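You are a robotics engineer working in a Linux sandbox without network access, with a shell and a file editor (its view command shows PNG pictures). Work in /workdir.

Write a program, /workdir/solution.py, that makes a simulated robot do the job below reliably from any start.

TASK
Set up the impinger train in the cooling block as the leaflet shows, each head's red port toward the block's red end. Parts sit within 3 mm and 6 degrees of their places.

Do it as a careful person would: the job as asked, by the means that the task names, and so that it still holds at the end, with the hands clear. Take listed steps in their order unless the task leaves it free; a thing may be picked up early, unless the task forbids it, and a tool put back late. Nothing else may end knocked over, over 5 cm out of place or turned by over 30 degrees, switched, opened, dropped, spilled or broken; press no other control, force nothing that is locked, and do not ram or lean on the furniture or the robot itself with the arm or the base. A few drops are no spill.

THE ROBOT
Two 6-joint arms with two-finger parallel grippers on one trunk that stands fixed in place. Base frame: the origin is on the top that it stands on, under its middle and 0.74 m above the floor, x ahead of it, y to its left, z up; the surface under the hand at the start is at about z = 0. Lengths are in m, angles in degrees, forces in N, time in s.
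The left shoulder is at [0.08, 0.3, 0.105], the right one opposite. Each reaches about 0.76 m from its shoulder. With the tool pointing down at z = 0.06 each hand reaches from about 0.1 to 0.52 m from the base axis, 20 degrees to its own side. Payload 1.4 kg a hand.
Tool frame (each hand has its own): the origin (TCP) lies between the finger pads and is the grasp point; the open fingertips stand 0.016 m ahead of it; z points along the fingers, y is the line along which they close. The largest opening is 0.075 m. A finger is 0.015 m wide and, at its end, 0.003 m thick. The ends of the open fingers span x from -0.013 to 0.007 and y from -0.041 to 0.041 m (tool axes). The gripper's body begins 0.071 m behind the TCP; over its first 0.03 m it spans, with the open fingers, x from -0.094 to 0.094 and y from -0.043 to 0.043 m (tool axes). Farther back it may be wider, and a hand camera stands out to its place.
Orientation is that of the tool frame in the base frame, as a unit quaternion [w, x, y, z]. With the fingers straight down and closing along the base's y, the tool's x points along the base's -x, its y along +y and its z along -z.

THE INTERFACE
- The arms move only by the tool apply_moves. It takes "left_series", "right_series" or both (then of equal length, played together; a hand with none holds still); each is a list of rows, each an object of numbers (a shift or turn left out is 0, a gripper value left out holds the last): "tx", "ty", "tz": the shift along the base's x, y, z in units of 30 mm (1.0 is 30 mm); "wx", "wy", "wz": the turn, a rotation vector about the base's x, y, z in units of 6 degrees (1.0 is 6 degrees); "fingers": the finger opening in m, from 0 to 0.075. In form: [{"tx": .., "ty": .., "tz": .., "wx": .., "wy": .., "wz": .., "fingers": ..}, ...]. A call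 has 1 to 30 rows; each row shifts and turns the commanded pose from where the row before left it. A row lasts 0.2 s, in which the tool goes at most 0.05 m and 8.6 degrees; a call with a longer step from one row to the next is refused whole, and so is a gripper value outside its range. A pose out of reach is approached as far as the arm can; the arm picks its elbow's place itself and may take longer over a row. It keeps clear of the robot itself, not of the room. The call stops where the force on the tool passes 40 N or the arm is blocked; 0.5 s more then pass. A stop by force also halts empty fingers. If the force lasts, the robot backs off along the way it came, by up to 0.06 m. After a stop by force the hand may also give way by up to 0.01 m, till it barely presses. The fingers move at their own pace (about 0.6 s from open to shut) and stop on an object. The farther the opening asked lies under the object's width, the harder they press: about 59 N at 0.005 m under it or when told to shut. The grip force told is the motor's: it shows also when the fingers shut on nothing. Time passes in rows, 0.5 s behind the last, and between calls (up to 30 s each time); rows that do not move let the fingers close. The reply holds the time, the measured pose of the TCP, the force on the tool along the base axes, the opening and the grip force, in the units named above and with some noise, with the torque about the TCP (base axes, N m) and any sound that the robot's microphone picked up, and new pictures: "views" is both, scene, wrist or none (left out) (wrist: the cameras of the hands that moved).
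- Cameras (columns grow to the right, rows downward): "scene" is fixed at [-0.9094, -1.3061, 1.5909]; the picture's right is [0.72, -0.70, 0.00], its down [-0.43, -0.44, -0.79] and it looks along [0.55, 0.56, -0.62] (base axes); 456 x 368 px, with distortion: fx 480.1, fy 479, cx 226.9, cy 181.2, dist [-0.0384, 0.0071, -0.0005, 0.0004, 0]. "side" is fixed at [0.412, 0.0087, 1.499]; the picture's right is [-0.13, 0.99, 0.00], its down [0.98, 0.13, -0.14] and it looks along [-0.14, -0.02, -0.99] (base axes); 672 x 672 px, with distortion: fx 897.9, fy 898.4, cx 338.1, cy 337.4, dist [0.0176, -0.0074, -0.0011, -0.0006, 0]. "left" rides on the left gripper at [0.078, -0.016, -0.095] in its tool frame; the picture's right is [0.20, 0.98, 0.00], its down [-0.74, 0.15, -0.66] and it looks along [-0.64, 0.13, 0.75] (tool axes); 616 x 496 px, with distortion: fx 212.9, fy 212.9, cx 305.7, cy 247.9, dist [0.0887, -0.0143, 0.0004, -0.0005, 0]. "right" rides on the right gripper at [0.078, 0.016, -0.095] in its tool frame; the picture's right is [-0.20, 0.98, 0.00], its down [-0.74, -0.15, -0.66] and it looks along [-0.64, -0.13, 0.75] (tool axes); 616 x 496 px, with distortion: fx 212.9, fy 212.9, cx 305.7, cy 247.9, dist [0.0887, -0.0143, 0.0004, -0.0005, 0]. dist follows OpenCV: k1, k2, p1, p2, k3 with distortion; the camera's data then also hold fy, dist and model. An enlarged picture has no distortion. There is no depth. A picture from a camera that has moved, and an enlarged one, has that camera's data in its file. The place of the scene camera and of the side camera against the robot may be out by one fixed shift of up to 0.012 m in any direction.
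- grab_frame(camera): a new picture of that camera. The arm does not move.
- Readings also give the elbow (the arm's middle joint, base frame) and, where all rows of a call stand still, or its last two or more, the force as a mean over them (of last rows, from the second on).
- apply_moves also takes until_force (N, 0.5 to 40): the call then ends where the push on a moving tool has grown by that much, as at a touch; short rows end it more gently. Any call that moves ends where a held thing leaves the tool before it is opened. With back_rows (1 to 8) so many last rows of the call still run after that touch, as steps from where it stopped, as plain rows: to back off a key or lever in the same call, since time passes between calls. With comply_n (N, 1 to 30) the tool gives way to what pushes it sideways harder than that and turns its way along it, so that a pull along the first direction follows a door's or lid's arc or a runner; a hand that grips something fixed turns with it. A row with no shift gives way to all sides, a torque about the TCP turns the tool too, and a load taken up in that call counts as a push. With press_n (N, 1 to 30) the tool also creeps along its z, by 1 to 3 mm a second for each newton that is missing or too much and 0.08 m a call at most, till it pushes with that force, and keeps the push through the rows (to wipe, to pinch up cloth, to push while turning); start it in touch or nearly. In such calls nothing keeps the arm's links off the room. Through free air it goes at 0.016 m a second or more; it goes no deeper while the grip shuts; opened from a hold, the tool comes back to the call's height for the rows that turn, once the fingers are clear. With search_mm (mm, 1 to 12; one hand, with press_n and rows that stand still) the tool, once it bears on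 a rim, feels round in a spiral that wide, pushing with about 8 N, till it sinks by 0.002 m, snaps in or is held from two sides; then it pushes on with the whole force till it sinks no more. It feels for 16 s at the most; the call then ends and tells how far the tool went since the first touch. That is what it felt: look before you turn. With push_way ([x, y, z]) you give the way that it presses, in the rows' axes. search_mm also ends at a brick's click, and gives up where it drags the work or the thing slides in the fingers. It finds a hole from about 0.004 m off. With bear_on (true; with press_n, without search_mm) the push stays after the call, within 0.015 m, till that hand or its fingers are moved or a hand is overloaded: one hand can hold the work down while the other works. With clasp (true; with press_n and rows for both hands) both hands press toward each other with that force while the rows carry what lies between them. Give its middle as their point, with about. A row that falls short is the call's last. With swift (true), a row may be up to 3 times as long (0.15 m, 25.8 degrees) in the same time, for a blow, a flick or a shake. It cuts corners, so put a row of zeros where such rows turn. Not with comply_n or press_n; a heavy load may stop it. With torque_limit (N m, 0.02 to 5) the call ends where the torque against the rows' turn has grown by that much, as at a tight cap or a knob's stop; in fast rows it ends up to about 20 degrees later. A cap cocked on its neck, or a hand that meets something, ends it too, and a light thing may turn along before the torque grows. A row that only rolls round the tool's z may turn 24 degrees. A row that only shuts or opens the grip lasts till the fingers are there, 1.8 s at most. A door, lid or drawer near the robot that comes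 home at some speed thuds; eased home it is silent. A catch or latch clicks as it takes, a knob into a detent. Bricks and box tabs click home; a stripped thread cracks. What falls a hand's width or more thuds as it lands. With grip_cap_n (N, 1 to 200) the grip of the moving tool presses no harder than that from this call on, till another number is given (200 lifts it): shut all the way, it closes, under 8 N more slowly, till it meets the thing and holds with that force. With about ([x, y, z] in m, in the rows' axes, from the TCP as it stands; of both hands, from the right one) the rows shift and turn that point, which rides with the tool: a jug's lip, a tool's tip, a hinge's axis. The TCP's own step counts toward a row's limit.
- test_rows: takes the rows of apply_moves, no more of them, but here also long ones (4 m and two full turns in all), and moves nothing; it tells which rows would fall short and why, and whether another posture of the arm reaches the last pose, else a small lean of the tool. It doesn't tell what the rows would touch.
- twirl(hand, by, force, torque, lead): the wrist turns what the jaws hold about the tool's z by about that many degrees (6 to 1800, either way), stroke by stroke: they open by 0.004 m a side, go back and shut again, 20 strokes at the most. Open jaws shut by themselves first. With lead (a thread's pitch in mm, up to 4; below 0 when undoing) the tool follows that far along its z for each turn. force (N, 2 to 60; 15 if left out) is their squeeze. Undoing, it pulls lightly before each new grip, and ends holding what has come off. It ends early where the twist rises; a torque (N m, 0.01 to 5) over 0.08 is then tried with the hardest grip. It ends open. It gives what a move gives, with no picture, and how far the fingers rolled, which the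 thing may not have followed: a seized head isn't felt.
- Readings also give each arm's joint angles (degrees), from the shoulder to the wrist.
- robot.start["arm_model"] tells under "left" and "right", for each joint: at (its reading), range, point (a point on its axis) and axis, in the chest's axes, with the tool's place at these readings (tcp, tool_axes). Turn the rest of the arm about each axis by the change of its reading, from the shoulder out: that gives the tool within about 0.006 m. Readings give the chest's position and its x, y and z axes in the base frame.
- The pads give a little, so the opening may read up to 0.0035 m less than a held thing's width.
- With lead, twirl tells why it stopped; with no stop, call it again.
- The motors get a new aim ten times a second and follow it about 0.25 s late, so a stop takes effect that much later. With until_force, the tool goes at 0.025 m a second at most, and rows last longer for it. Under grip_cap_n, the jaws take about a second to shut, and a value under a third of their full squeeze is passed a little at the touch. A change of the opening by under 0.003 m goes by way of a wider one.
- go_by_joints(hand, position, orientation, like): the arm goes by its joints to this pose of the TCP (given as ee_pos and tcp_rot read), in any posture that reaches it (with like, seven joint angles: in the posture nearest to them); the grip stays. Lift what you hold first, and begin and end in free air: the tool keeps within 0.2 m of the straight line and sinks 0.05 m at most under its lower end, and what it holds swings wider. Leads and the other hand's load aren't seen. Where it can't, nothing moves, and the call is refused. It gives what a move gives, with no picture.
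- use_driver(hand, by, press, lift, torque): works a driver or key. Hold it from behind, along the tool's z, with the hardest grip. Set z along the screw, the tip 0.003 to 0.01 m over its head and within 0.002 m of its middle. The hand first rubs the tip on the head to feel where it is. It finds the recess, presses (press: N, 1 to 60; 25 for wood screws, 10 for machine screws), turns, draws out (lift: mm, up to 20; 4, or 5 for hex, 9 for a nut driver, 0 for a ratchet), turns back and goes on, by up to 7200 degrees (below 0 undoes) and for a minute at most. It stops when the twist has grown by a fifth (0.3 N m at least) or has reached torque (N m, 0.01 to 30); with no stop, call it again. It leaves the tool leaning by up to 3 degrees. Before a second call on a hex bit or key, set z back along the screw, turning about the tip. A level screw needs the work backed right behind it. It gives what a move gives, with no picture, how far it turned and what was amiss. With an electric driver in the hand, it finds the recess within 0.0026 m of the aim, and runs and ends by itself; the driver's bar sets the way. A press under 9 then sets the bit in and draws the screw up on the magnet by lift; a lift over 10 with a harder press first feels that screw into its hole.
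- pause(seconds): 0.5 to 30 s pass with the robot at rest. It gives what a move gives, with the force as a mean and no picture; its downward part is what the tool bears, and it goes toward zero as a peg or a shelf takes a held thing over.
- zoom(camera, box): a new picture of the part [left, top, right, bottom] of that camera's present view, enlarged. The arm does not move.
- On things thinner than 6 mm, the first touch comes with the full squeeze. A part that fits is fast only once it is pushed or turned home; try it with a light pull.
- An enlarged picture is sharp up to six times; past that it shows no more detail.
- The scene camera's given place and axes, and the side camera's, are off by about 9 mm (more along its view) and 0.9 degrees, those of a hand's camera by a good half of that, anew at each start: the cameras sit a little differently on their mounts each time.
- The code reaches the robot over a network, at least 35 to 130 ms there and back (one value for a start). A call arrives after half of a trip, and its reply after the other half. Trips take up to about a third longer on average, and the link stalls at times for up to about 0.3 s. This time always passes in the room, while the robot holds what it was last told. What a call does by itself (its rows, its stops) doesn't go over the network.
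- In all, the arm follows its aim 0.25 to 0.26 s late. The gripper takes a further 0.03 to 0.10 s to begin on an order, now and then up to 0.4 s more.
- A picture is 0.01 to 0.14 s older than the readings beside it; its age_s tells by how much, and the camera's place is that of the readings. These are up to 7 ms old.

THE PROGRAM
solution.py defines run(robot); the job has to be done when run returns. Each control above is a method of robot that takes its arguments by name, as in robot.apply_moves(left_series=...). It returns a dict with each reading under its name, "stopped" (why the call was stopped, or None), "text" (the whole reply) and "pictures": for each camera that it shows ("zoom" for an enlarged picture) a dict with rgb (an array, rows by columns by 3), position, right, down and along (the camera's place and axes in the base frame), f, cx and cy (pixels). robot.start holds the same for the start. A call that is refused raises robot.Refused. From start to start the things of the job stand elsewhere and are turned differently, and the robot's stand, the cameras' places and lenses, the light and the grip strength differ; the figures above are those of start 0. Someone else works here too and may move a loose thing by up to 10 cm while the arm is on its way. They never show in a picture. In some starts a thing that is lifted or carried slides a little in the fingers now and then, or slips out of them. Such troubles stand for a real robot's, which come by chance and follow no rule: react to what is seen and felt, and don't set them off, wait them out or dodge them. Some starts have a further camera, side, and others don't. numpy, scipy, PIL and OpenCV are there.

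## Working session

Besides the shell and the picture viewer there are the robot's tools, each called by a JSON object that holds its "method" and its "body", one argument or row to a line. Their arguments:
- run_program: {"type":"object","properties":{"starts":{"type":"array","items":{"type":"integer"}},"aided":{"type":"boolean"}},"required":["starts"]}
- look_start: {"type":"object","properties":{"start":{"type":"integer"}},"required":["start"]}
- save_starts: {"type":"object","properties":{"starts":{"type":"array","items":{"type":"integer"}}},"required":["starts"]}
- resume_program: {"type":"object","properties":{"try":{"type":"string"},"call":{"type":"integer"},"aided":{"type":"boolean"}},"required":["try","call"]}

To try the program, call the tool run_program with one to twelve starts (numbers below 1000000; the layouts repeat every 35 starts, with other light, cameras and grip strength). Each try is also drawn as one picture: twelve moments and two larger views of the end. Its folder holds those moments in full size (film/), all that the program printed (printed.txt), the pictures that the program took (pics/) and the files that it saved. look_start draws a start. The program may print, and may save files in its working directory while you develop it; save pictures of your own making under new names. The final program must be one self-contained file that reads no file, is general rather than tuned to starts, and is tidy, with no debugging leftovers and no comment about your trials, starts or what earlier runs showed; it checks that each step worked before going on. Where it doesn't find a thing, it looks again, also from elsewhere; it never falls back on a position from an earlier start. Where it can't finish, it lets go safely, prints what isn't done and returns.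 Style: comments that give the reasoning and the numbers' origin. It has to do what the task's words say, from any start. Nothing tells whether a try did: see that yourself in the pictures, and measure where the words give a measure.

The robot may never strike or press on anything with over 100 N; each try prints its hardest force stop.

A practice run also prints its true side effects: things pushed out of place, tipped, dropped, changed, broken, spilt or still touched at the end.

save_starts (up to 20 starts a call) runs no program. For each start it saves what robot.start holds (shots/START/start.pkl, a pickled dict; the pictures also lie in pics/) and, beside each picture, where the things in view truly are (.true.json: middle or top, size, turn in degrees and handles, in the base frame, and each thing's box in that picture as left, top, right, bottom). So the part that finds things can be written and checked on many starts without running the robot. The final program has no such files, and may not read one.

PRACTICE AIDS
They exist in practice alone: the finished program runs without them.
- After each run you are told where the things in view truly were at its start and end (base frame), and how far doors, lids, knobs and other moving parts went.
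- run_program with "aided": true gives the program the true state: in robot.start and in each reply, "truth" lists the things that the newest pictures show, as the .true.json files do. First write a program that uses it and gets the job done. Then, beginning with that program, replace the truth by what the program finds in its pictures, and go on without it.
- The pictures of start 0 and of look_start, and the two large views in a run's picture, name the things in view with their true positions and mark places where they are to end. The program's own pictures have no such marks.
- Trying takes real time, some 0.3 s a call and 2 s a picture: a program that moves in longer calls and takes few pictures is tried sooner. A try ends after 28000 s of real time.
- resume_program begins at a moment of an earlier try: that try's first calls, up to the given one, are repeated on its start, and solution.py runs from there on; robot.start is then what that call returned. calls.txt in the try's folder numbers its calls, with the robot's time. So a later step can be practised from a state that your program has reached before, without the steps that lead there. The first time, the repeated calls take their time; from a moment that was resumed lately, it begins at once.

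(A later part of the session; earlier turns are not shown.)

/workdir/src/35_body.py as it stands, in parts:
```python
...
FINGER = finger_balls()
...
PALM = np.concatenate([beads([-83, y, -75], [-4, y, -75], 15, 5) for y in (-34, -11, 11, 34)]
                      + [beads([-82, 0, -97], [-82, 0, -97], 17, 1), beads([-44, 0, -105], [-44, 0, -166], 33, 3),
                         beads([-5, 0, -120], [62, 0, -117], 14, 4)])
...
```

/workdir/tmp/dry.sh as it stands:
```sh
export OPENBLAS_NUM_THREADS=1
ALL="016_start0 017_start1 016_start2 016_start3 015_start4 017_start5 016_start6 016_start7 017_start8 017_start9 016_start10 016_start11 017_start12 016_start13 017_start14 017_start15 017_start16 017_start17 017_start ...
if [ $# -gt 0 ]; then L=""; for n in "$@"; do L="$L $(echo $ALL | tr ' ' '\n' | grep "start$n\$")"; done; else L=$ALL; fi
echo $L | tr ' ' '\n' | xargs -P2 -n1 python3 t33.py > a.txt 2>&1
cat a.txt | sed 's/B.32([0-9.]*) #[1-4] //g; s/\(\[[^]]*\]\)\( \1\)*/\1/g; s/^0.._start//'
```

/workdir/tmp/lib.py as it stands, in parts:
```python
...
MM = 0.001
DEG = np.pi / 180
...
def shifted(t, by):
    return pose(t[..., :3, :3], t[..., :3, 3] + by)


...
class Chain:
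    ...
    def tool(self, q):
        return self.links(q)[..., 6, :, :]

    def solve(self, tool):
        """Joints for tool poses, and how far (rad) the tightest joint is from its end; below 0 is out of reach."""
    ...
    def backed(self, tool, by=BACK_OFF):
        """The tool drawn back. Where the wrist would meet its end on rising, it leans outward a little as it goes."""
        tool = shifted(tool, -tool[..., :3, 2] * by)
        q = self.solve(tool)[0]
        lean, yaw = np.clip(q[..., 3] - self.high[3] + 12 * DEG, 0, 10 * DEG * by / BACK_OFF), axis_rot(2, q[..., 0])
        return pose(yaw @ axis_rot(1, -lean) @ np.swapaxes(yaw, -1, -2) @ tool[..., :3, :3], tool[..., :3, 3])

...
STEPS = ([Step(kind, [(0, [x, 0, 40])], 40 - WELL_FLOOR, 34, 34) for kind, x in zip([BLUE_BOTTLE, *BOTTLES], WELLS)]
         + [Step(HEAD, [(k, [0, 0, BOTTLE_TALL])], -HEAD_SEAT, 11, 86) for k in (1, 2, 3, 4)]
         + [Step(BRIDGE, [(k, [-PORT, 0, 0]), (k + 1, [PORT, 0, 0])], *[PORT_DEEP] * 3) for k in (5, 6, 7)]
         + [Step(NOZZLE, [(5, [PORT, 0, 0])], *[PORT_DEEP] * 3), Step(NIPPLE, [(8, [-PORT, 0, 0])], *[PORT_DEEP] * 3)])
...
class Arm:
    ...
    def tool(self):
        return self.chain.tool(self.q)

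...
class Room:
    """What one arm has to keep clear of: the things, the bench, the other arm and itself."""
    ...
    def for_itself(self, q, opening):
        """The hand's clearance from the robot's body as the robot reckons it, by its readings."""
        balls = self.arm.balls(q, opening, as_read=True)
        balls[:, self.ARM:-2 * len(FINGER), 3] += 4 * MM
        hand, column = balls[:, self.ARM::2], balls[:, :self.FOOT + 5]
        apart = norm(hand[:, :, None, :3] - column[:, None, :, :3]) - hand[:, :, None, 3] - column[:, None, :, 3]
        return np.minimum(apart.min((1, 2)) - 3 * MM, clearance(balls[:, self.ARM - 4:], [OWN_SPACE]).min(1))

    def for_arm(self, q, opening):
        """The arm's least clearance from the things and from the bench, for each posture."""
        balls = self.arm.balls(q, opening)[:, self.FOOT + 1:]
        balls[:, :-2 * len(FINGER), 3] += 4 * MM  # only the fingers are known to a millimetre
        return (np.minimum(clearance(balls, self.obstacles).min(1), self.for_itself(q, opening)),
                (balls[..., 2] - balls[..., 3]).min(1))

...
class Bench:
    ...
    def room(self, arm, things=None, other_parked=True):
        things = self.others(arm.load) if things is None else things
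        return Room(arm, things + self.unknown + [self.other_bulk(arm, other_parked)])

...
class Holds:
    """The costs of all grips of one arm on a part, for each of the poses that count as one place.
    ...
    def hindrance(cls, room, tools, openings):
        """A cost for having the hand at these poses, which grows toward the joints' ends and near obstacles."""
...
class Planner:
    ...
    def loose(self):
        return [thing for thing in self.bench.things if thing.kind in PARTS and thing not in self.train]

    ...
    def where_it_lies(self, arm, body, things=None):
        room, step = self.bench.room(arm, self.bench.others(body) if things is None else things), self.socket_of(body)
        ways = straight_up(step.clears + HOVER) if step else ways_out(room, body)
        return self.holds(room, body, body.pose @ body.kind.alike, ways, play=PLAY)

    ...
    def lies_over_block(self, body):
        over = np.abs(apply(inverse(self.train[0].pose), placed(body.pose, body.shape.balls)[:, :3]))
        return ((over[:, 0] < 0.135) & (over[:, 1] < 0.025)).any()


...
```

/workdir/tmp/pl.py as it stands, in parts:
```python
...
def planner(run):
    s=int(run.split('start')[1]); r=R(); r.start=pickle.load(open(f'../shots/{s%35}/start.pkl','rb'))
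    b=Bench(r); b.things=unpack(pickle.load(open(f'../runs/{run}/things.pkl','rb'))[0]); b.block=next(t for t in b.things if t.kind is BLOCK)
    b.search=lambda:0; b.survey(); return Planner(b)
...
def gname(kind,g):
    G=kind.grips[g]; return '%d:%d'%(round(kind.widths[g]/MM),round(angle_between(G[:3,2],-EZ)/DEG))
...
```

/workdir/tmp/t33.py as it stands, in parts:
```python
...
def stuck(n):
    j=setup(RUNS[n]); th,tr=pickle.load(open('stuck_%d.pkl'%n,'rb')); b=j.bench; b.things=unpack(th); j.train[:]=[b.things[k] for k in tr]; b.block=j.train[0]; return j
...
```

View /workdir/tmp/o.png

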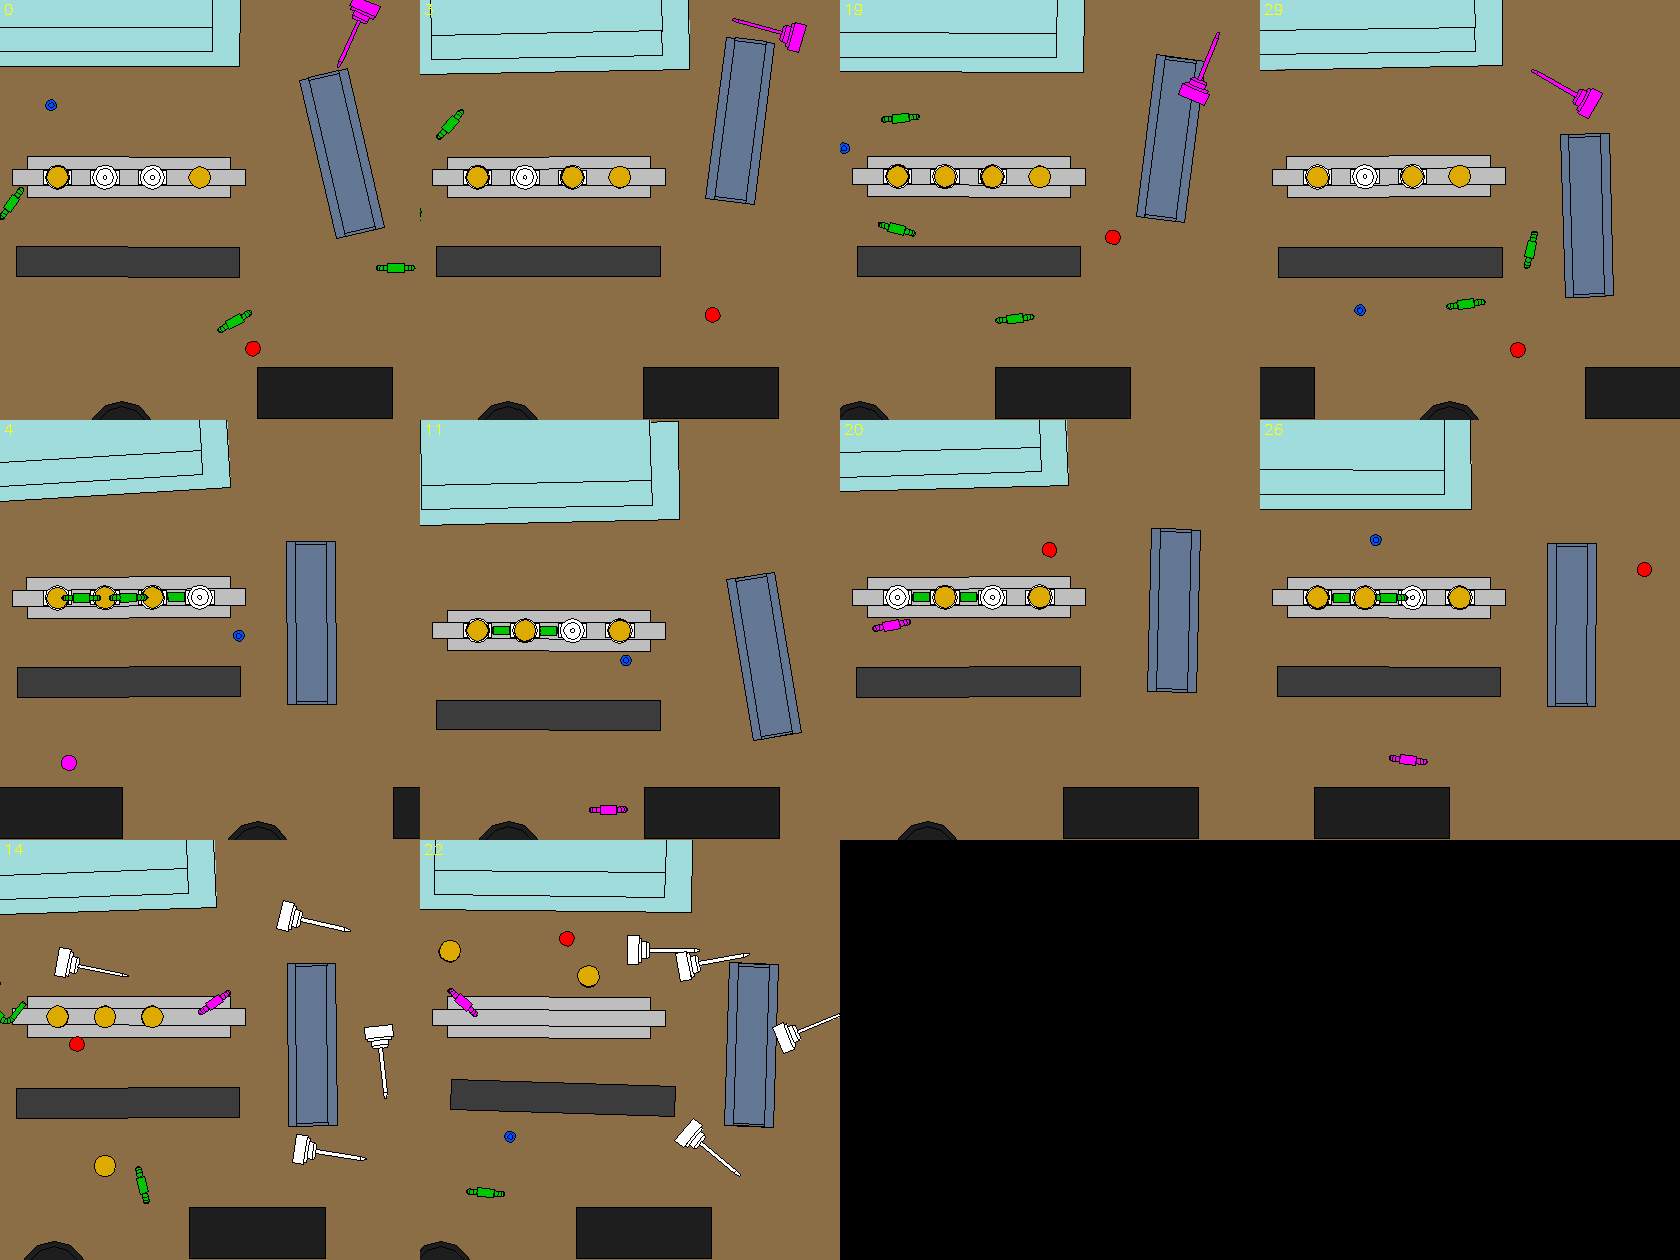

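```bash
cd /workdir/tmp && cat ../src/35_body.py; cat > t35.py <<'E'
from t33 import *
def why2(room,tool,opening):
    q,reach,o,be=why(room,tool,opening); return '%s reach %d %s bench %.0f self %.0f'%(q.astype(int),reach,' '.join('%s=%.0f@%d'%(a[:6],b,c) for a,b,c in o),be,room.for_itself(room.arm.chain.solve(tool[None])[0],opening)[0]/MM)
def stuck_part(j):
    st=STEPS[len(j.train)-1]
    return [x for x in j.planner.loose() if (j.planner.lies_over_block(x) if len(j.train)<5 else x.kind is st.kind)][-1]
if __name__=='__main__':
  print(Room.FOOT,Room.ARM,len(PALM),len(FINGER))
  for n in map(int,sys.argv[1:]):
    j=stuck(n); x=stuck_part(j)
    for a in j.bench.arms:
        H=j.planner.where_it_lies(a,x); T=H.tools.reshape(-1,4,4); W=np.tile(H.widths,len(H.tools))
        if not np.isfinite(H.cost).sum(): continue
        c=Holds.hindrance(H.room,T,W+.01); print(n,a.side,x.kind.name,(H.ways[:,-1]/MM).round().tolist(),'ik',np.isfinite(H.cost).sum(),'at part',np.isfinite(c).sum())
        q,reach=H.room.arm.chain.solve(T); th,be=H.room.for_arm(q,W+.01); sc=np.where(reach>3*DEG,np.minimum(th,be),-1)
        for g in np.argsort(-sc)[:3]: print('  ',gname(x.kind,g%len(H.widths)),why2(H.room,T[g],W[g]+.01),'| back',why2(H.room,H.room.arm.chain.backed(T[g]),W[g]+.01).split(']')[1],'| up',why2(H.room,shifted(T[g],H.ways[0,-1]),W[g]).split(']')[1])
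E
python3 t35.py 0 3 19 29 4 11 20 26 14 22
```

```text
# ---------------------------------------------------------------------------
# The robot's own bulk, as balls (x, y, z, radius). Sizes (mm) are measured from pictures of it.
# ---------------------------------------------------------------------------

WIDE_OPEN = 75 * MM


def beads(a, b, radius, count):
    return np.c_[np.linspace(a, b, count), np.full(count, radius)] * MM


def finger_balls():
    """The finger on the tool's +y side when shut, with its carrier."""
    rows = []
    for z in (14.5, 12, 9, 5.5, 1.5, -3, -8.5, -15, -24, -36, -52, -72):
        half = np.interp(z, [-55, -45, -13, 0, 16], [25, 21.7, 8, 5.5, 2.8]) / 2
        rows.append(beads([6.5 - half, half, z], [finger_back(z) + half, half, z], half * 1.08, 5))
    return np.concatenate(rows)


def finger_outline():
    """What a hand's camera sees of its open fingers."""
    shape = Shape(1).box([0, 0, 0], [0.01] * 3)
    corners = np.array([[-50.7, 2.15, -36], [-18.7, 0, 0], [-5.05, 0, 16], [6, 0, 16],
                        [6, 2.8, 16], [6.3, 5.45, 0], [6.6, 7.95, -13], [6.6, 21.7, -45]]) * MM + EY * WIDE_OPEN / 2
    for side in (1, -1):
        run = corners * [1, side, 1]
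        for a, b, out in zip(run, run[1:], [-EY * side] * 3 + [EZ] + [EY * side] * 3):
            shape.line(a, b, EX, EX, out, DARK)
    return shape.dabs([[0, 0, 0]], DARK)


FINGER = finger_balls()
FINGERS = Kind("fingers", finger_outline(), ONE_WAY, [])
PALM = np.concatenate([beads([-83, y, -75], [-4, y, -75], 15, 5) for y in (-34, -11, 11, 34)]
                      + [beads([-82, 0, -97], [-82, 0, -97], 17, 1), beads([-44, 0, -105], [-44, 0, -166], 33, 3),
                         beads([-5, 0, -120], [62, 0, -117], 14, 4)])
CAMERA_CASE = beads([89, -18, -107], [89, 18, -107], 19, 2)  # of the left hand, of the right hand
LINKS = [beads([0, 0, -80], [12, 0, 0], 50, 3),
         np.r_[beads([0, 0, 45], [0, 0, 215], 42, 5), beads([0, 0, 264], [0, 0, 264], 55, 1)],
         np.r_[beads([40, 0, 45], [40, 0, 45], 55, 1), beads([90, 0, 60], [245, 0, 60], 42, 5)],
         beads([35, 0, -30], [40, 0, -74], 42, 2)]
MAST = Kind("mast", Shape().turned(0, 50, 48, 48, None).turned(50, 100, 40, 34, None)
            .cone([0, 0, 70], [-330, 0, 620], 22, 22).cone([-330, 0, 620], [-330, 0, 900], 25, 25)
            .cone([-330, 0, 900], [-170, 0, 930], 30, 45).dabs([[0, 0, 0]], DARK), ONE_WAY, [])
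FOOT_PLATE = Kind("foot plate", Shape().box([0, 0, 2.5], [76, 200, 5]).dabs([[0, 0, 0]], DARK), ONE_WAY, [])
# The robot refuses to bring a hand into this space round its feet and its mast (mapped with test_rows).
OWN_SPACE = Body(Kind("own space", Shape().box([60, 300, 30], [92, 216, 76]).box([60, -300, 30], [92, 216, 76])
                      .box([0, 0, 33], [110, 110, 66]).cone([0, 0, 79], [-330, 0, 850], 42, 66)
                      .dabs([[0, 0, 0]], ANY), ONE_WAY, []), pose())


def jaw_balls(opening):
    """Both fingers at one opening or at many."""
    one = FINGER + np.asarray(opening)[..., None, None] * [0, 0.5, 0, 0]
    return np.concatenate([one, one * [1, -1, 1, 1]], -2)


def placed(frames, balls):
    """Balls carried into one frame or many."""
    centres = balls[..., :3] @ np.swapaxes(frames[..., :3, :3], -1, -2) + frames[..., None, :3, 3]
    return np.concatenate([centres, np.broadcast_to(balls[..., 3:], centres.shape[:-1] + (1,))], -1)
3 17 28 60
0 right head [[-45.0, -78.0, 60.0], [-0.0, -90.0, 60.0], [-78.0, -45.0, 60.0]] ik 193 at part 2
   6:90 [-14  64  36  75  29 -11] reach 7 head s=7@111 bench 4 self 25 | back  reach 27  bench 38 self 25 | up  reach -15  bench 66 self 25
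   6:90 [-18  67  35  72  44  -8] reach 6 head s=6@45 bench 2 self 25 | back  reach 25  bench 29 self 25 | up  reach -19 space=-8@16 bench 62 self 25
   6:120 [-21  35 112 -18  46 -44] reach 30 head s=1@126 bench 0 self 25 | back  reach 27 head s=-3@45 bench 18 self 25 | up  reach 21  bench 65 self 25
3 right head [[0.0, 0.0, 60.0]] ik 261 at part 0
   6:75 [-17  34 104  -3  16 -89] reach 29 head s=-9@91 bench 4 self 25 | back  reach 30 head s=-5@26 bench 32 self 25 | up  reach 29 head s=-8@146 bench 68 self 25
   6:75 [-17  40  85  26  16 -89] reach 29 head s=-7@31 bench 5 self 25 | back  reach 31 head s=-6@81 bench 39 self 25 | up  reach 29 head s=-3@142 bench 68 self 25
   6:45 [-19  54  54  60  46  95] reach 23 head s=-11@99 space=4@45 bench 6 self 25 | back  reach 18 space=-21@45 bench 33 self 25 | up  reach 9 head s=4@78 bench 67 self 25
19 right head [[45.0, -78.0, 60.0], [-0.0, -90.0, 60.0], [-45.0, -78.0, 60.0]] ik 140 at part 4
   6:45 [-37  44  85   2  42 -23] reach 34  bench 13 self 25 | back  reach 32 head s=0@45 bench 33 self 25 | up  reach -15  bench 76 self 25
   6:45 [-37  42  90   1  42 -23] reach 34  bench 12 self 25 | back  reach 31 head s=1@45 bench 32 self 25 | up  reach 9  bench 76 self 25
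   6:45 [-38  39  94  -1  42 -23] reach 34 head s=6@56 bench 12 self 25 | back  reach 31 head s=1@45 bench 32 self 25 | up  reach 19  bench 75 self 25
29 left head [[0.0, 0.0, 70.0]] ik 284 at part 0
   6:90 [-40  62  42  46   4 100] reach 13 leafle=5@160 head s=6@45 bench -2 self 25 | back  reach 18  bench 32 self 25 | up  reach -18  bench 68 self 25
   6:90 [-41  64  39  47   4 101] reach 10 leafle=10@160 head s=5@45 bench -3 self 25 | back  reach 17  bench 32 self 25 | up  reach -19  bench 66 self 25
   6:90 [-44  68  32  51   6 103] reach 3 head s=4@45 bench -3 self 25 | back  reach 13  bench 32 self 25 | up  reach -21  bench 64 self 25
29 right head [[0.0, 0.0, 70.0]] ik 185 at part 2
   32:90 [ 10  52  51  78  -1 -39] reach 10  bench 12 self 25 | back  reach 20  bench 50 self 25 | up  reach -16  bench 82 self 25
   25:90 [18 55 48 78 -1 42] reach 10  bench 2 self 25 | back  reach 21  bench 39 self 25 | up  reach -16  bench 70 self 25
   42:90 [17 50 58 73 -1 44] reach 15 head s=3@101 bench 1 self 25 | back  reach 18 head s=2@96 bench 39 self 25 | up  reach -3  bench 71 self 25
4 left nozzle [[0.0, 0.0, 60.0]] ik 481 at part 7
   22:30 [ 14  -3 138  74  -9  16] reach 14  bench 33 self 5 | back  reach 7  bench 67 self 13 | up  reach -1  bench 93 self -1
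   22:30 [ 13  -3 139  73  -9  16] reach 15  bench 30 self 4 | back  reach 8  bench 64 self 11 | up  reach 0  bench 90 self -2
   22:15 [  9 -20 143  70  -5  22] reach 18  bench 30 self 2 | back  reach 9  bench 68 self 5 | up  reach 2  bench 90 self -2
4 right nozzle [[0.0, 0.0, 60.0]] ik 90 at part 0
   22:60 [73 42 83  7 40 29] reach 36 arm=-1@100 bench 3 self 8 | back  reach 33  bench 23 self 25 | up  reach 36 arm=-2@100 bench 63 self 25
   22:60 [73 42 82  6 40 29] reach 36 arm=-4@100 bench 1 self 6 | back  reach 34  bench 21 self 24 | up  reach 36 arm=-6@100 bench 61 self 25
   22:60 [76 37 93 -6 26 16] reach 50 arm=-9@100 bench 3 self 5 | back  reach 48  bench 23 self 17 | up  reach 50 arm=-9@100 bench 63 self 25
11 left bridge [[0.0, 0.0, 60.0]] ik 34 at part 0
   13:15 [-89  36  73  56   0   0] reach 32 arm=4@16 bench 32 self 4 | back  reach 25 arm=7@16 bench 71 self 13 | up  reach 18 arm=-10@15 bench 92 self 24
   13:15 [-89  37  73  55   0   0] reach 33 arm=3@16 bench 27 self 3 | back  reach 26 arm=6@16 bench 66 self 12 | up  reach 19 arm=-10@15 bench 87 self 22
   57:0 [-84  43  65  72   0  85] reach 16  bench 23 self -3 | back  reach 17  bench 60 self 6 | up  reach 1 arm=2@15 bench 83 self 20
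11 right bridge [[0.0, 0.0, 60.0]] ik 44 at part 0
   13:15 [ 89   1 126  68   0   2] reach 20 mast=6@32 bench 32 self -3 | back  reach 12  bench 71 self 1 | up  reach 6  bench 92 self 12
   57:0 [ 72 -23 143  60   0 -71] reach 26  bench 23 self -3 | back  reach 18  bench 63 self 6 | up  reach 13  bench 83 self 20
   57:0 [105 -24 143  61   0  76] reach 24  bench 23 self -3 | back  reach 17  bench 63 self 6 | up  reach 13  bench 83 self 20
20 left bridge [[-45.0, 78.0, 60.0], [-45.0, -78.0, 60.0], [-78.0, -45.0, 60.0]] ik 33 at part 0
   57:45 [-55  11 120  28  40  59] reach 36 coolin=-1@110 head=6@160 head=4@160 bench 19 self 25 | back  reach 34  bench 48 self 25 | up  reach 36  bench 79 self 25
   57:30 [ -61   13  121   35   28 -111] reach 7 coolin=-1@46 fittin=10@100 bench 20 self 25 | back  reach 11  bench 55 self 25 | up  reach 8  bench 80 self 25
   57:45 [-55  11 120  28  40  58] reach 36 coolin=-2@110 head=5@160 head=2@160 bench 18 self 25 | back  reach 34  bench 46 self 25 | up  reach 37  bench 78 self 25
20 right bridge [[-45.0, 78.0, 60.0], [-45.0, -78.0, 60.0], [-78.0, -45.0, 60.0]] ik 27 at part 0
   57:45 [ 61  21 108  19 -33 -41] reach 43 coolin=-1@110 head=6@160 head=4@160 bench 19 self 25 | back  reach 41  bench 48 self 25 | up  reach 38  bench 79 self 25
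   57:45 [ 61  21 108  19 -33 -40] reach 43 coolin=-2@110 head=5@160 head=2@160 bench 18 self 25 | back  reach 41  bench 46 self 25 | up  reach 38  bench 78 self 25
   57:30 [ 57  27  92  39 -21 -42] reach 49 coolin=-4@125 bridge=-7@17 head=4@159 blue b=5@160 head=-6@160 bench 20 self 25 | back  reach 42 bridge=-5@160 bench 55 self 25 | up  reach 24  bench 80 self 25
26 left bridge [[0.0, 0.0, 60.0]] ik 9 at part 0
   13:45 [-81  62  38  36 -11 -11] reach 9 arm=-38@18 bench 25 self 5 | back  reach 23 arm=-35@17 bench 53 self 18 | up  reach -19 arm=-38@18 bench 82 self 25
   13:75 [-79  47  91 -32 -17  -5] reach 56 arm=-22@17 bench -38 self -12 | back  reach 52 arm=-2@160 bench -27 self -6 | up  reach 59 arm=-24@17 bench 22 self 7
   13:60 [-80  48  74  -1 -15  -9] reach 46 arm=-38@17 bench -1 self -3 | back  reach 57 arm=-20@160 bench 19 self 15 | up  reach 38 arm=-34@18 bench 59 self 10
26 right bridge [[0.0, 0.0, 60.0]] ik 48 at part 0
   13:15 [-62 -22 145  70   9 -34] reach 18  bench 29 self -10 | back  reach 10  bench 67 self 7 | up  reach 3  bench 89 self 12
   13:45 [ 50   1 149  70 -23  25] reach 18  bench 9 self -11 | back  reach 9  bench 42 self -13 | up  reach 0  bench 70 self -8
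   13:15 [-62 -22 146  68   9 -34] reach 20  bench 24 self -12 | back  reach 10  bench 63 self 6 | up  reach 4  bench 84 self 11
14 left bridge [[0.0, 0.0, 70.0]] ik 8 at part 0
   13:45 [-58  56  49  31   2   2] reach 20 coolin=-6@106 yellow=-0@36 bench 34 self 25 | back  reach 31 yellow=-3@96 bench 62 self 25 | up  reach -16  bench 100 self 25
   13:45 [-58  57  47  31   2   2] reach 18 coolin=-9@106 yellow=3@36 bench 31 self 25 | back  reach 30 yellow=-2@96 bench 59 self 25 | up  reach -16  bench 99 self 25
   13:60 [-58  46  78  -4   3   2] reach 49 coolin=-8@106 yellow=-10@36 bench 3 self 25 | back  reach 60 fittin=6@45 yellow=-17@36 bench 23 self 25 | up  reach 40  bench 73 self 25
14 right bridge [[0.0, 0.0, 70.0]] ik 38 at part 0
   13:0 [  4  22  94  63   0 -60] reach 25 coolin=-4@110 bench 36 self 25 | back  reach 16  bench 76 self 25 | up  reach 9  bench 106 self 25
   13:15 [ 11  16 102  56 -14 -66] reach 32 coolin=-5@106 yellow=8@45 bench 35 self 25 | back  reach 23  bench 74 self 25 | up  reach 16  bench 105 self 25
   13:15 [ -1  31  86  72  12 -53] reach 16 coolin=-5@110 head s=4@17 bench 35 self 25 | back  reach 13  bench 73 self 25 | up  reach 1  bench 105 self 25
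22 left bridge [[0.0, 0.0, 70.0]] ik 14 at part 0
   13:0 [-50  54  43  84   1 -84] reach 4 coolin=-6@110 bench 33 self 25 | back  reach 15  bench 72 self 25 | up  reach -21  bench 97 self 25
   13:15 [-45  53  44  84 -14 -89] reach 4 coolin=-7@106 bench 32 self 25 | back  reach 15  bench 70 self 25 | up  reach -21  bench 96 self 25
   13:0 [-40  53  44  84   1  86] reach 4 coolin=-6@46 blue b=-12@159 bench 33 self 25 | back  reach 16  bench 71 self 25 | up  reach -21  bench 97 self 25
22 right bridge [[0.0, 0.0, 70.0]] ik 40 at part 0
   13:15 [37 31 81 52  4  8] reach 36 coolin=-3@106 blue b=8@159 bench 37 self 25 | back  reach 29  bench 75 self 25 | up  reach 20  bench 107 self 25
   13:30 [ 36  18 103  28   6   8] reach 60 coolin=-3@46 bench 36 self 25 | back  reach 53  bench 70 self 25 | up  reach 44  bench 106 self 25
   13:45 [ 35   9 122   3   9   7] reach 53 coolin=-3@46 bench 36 self 25 | back  reach 50  bench 64 self 25 | up  reach 64  bench 106 self 25
```

```bash
cd /workdir/tmp && cat ed.py; ls ../shots/29 ../shots/29/pics; head -c 600 ../shots/29/pics/*side.true.json; echo; grep -n "inspect\|examine head" ../runs/020_start29/note.txt | tail -22; cat sh.py
```

```text
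def sub(f,a,b,n=1):
    f='/workdir/src/'+f if not f.startswith('/') else f
    import glob; f=glob.glob(f+'*')[0]
    s=open(f).read(); assert s.count(a)>=1,(f,a); assert n==0 or s.count(a)==1,('many',f,a); open(f,'w').write(s.replace(a,b))
def between(f,a,b,new):
    f='/workdir/src/'+f if not f.startswith('/') else f
    import glob; f=glob.glob(f+'*')[0]
    s=open(f).read(); i=s.index(a); j=len(s) if b is None else s.index(b,i); open(f,'w').write(s[:i]+new+s[j:])
../shots/29:
pics
start.pkl

../shots/29/pics:
000_left.json
000_left.png
000_left.true.json
000_right.json
000_right.png
000_right.true.json
000_scene.json
000_scene.png
000_scene.true.json
000_side.json
000_side.png
000_side.true.json
{"time_s": 0.0, "things": [{"name": "impinger bottle", "centre": [0.301, 0.378, 0.053], "size": [0.032, 0.032, 0.105], "yaw": 17.0, "tilt": 0, "foot_top_z": [0.0, 0.105], "box": [211, 221, 237, 266]}, {"name": "impinger bottle", "centre": [0.46, 0.196, 0.053], "size": [0.032, 0.032, 0.105], "yaw": -70.0, "tilt": 0, "foot_top_z": [0.0, 0.105], "box": [345, 215, 363, 260]}, {"name": "impinger bottle", "centre": [0.422, 0.339, 0.053], "size": [0.032, 0.032, 0.105], "yaw": 134.0, "tilt": 0, "foot_top_z": [0.0, 0.105], "box": [272, 189, 292, 235]}, {"name": "impinger bottle", "centre": [0.453, 0.04
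51:  63  124  13 c48 examine head side [99.34 -7.   20.  ] 0.00 None
52:  63  127  14 c49 examine head side [240.08 134.62  20.  ] 0.15 #36
53:  63  129  14 c50 examine head side [139.19 -57.65  20.  ] 0.11 #37
54:  63  133  15 c51 examine head side [275.56 -81.61  20.  ] 0.12 #38
55:  63  137  15 c52 examine head side [ 48.03 -75.39  20.  ] 0.41 #39
58:  85  153  17 c58   inspect right 0.91 ['#42', '#43']
59:  88  158  18 c60   inspect right 0.97 ['#44', '#45']
60:  98  167  18 c63   inspect right 1.03 ['#46', '#47']
61: 102  172  18 c65   inspect left 1.09 ['#48', '#49']
63: 113  182  19 c70   inspect left 1.03 ['#51', '#52']
64: 117  188  19 c72   inspect left 1.11 ['#53', '#54']
67: 117  199  21 c76 examine head side [ 291.94 -207.85   20.  ] 0.36 #57
68: 117  202  22 c77 examine head side [ 147.72 -183.01   20.  ] 1.08 #58
69: 117  204  23 c78 examine head side [ 205.79 -282.96   20.  ] 0.83 #59
70: 117  206  23 c79 examine head side [ 495.23 -195.47   20.  ] 0.83 #60
71: 124  210  23 c81   inspect right 0.80 ['#61', '#62']
72: 129  220  25 c83   inspect right 0.83 ['#63', '#64']
73: 134  226  26 c85   inspect right 1.08 ['#65', '#66']
74: 138  232  27 c87   inspect right 0.93 ['#67', '#68']
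75: 138  236  28 c88   inspect right 0.95 ['#69', '#70']
77: 142  243  29 c92   inspect left 0.83 ['#72', '#73']
79: 155  263  30 c101   inspect left 1.00 ['#75', '#76']
from lib import *
size=int(sys.argv[1]); cols=int(sys.argv[2]); ims=[]
for a in sys.argv[3:]:
    if '_' in a: run=a.replace('_','_start') if 'start' not in a else a; continue
    crop=a.endswith('c'); raw=a.endswith('r'); al=a.endswith('a'); a=a.rstrip('cra')
    ns=range(int(a.split('-')[0]),int(a.split('-')[-1])+1)
    for n in ns:
        v,b,o,t=load(run,n); ims.append(overlay(v,[] if raw else b+[x for x in o if al],size,b[:1] if crop else None,o,f'{n} {v.name} {t}',balls=al))
cv2.imwrite('/workdir/tmp/o.png',mont(ims,cols))
```

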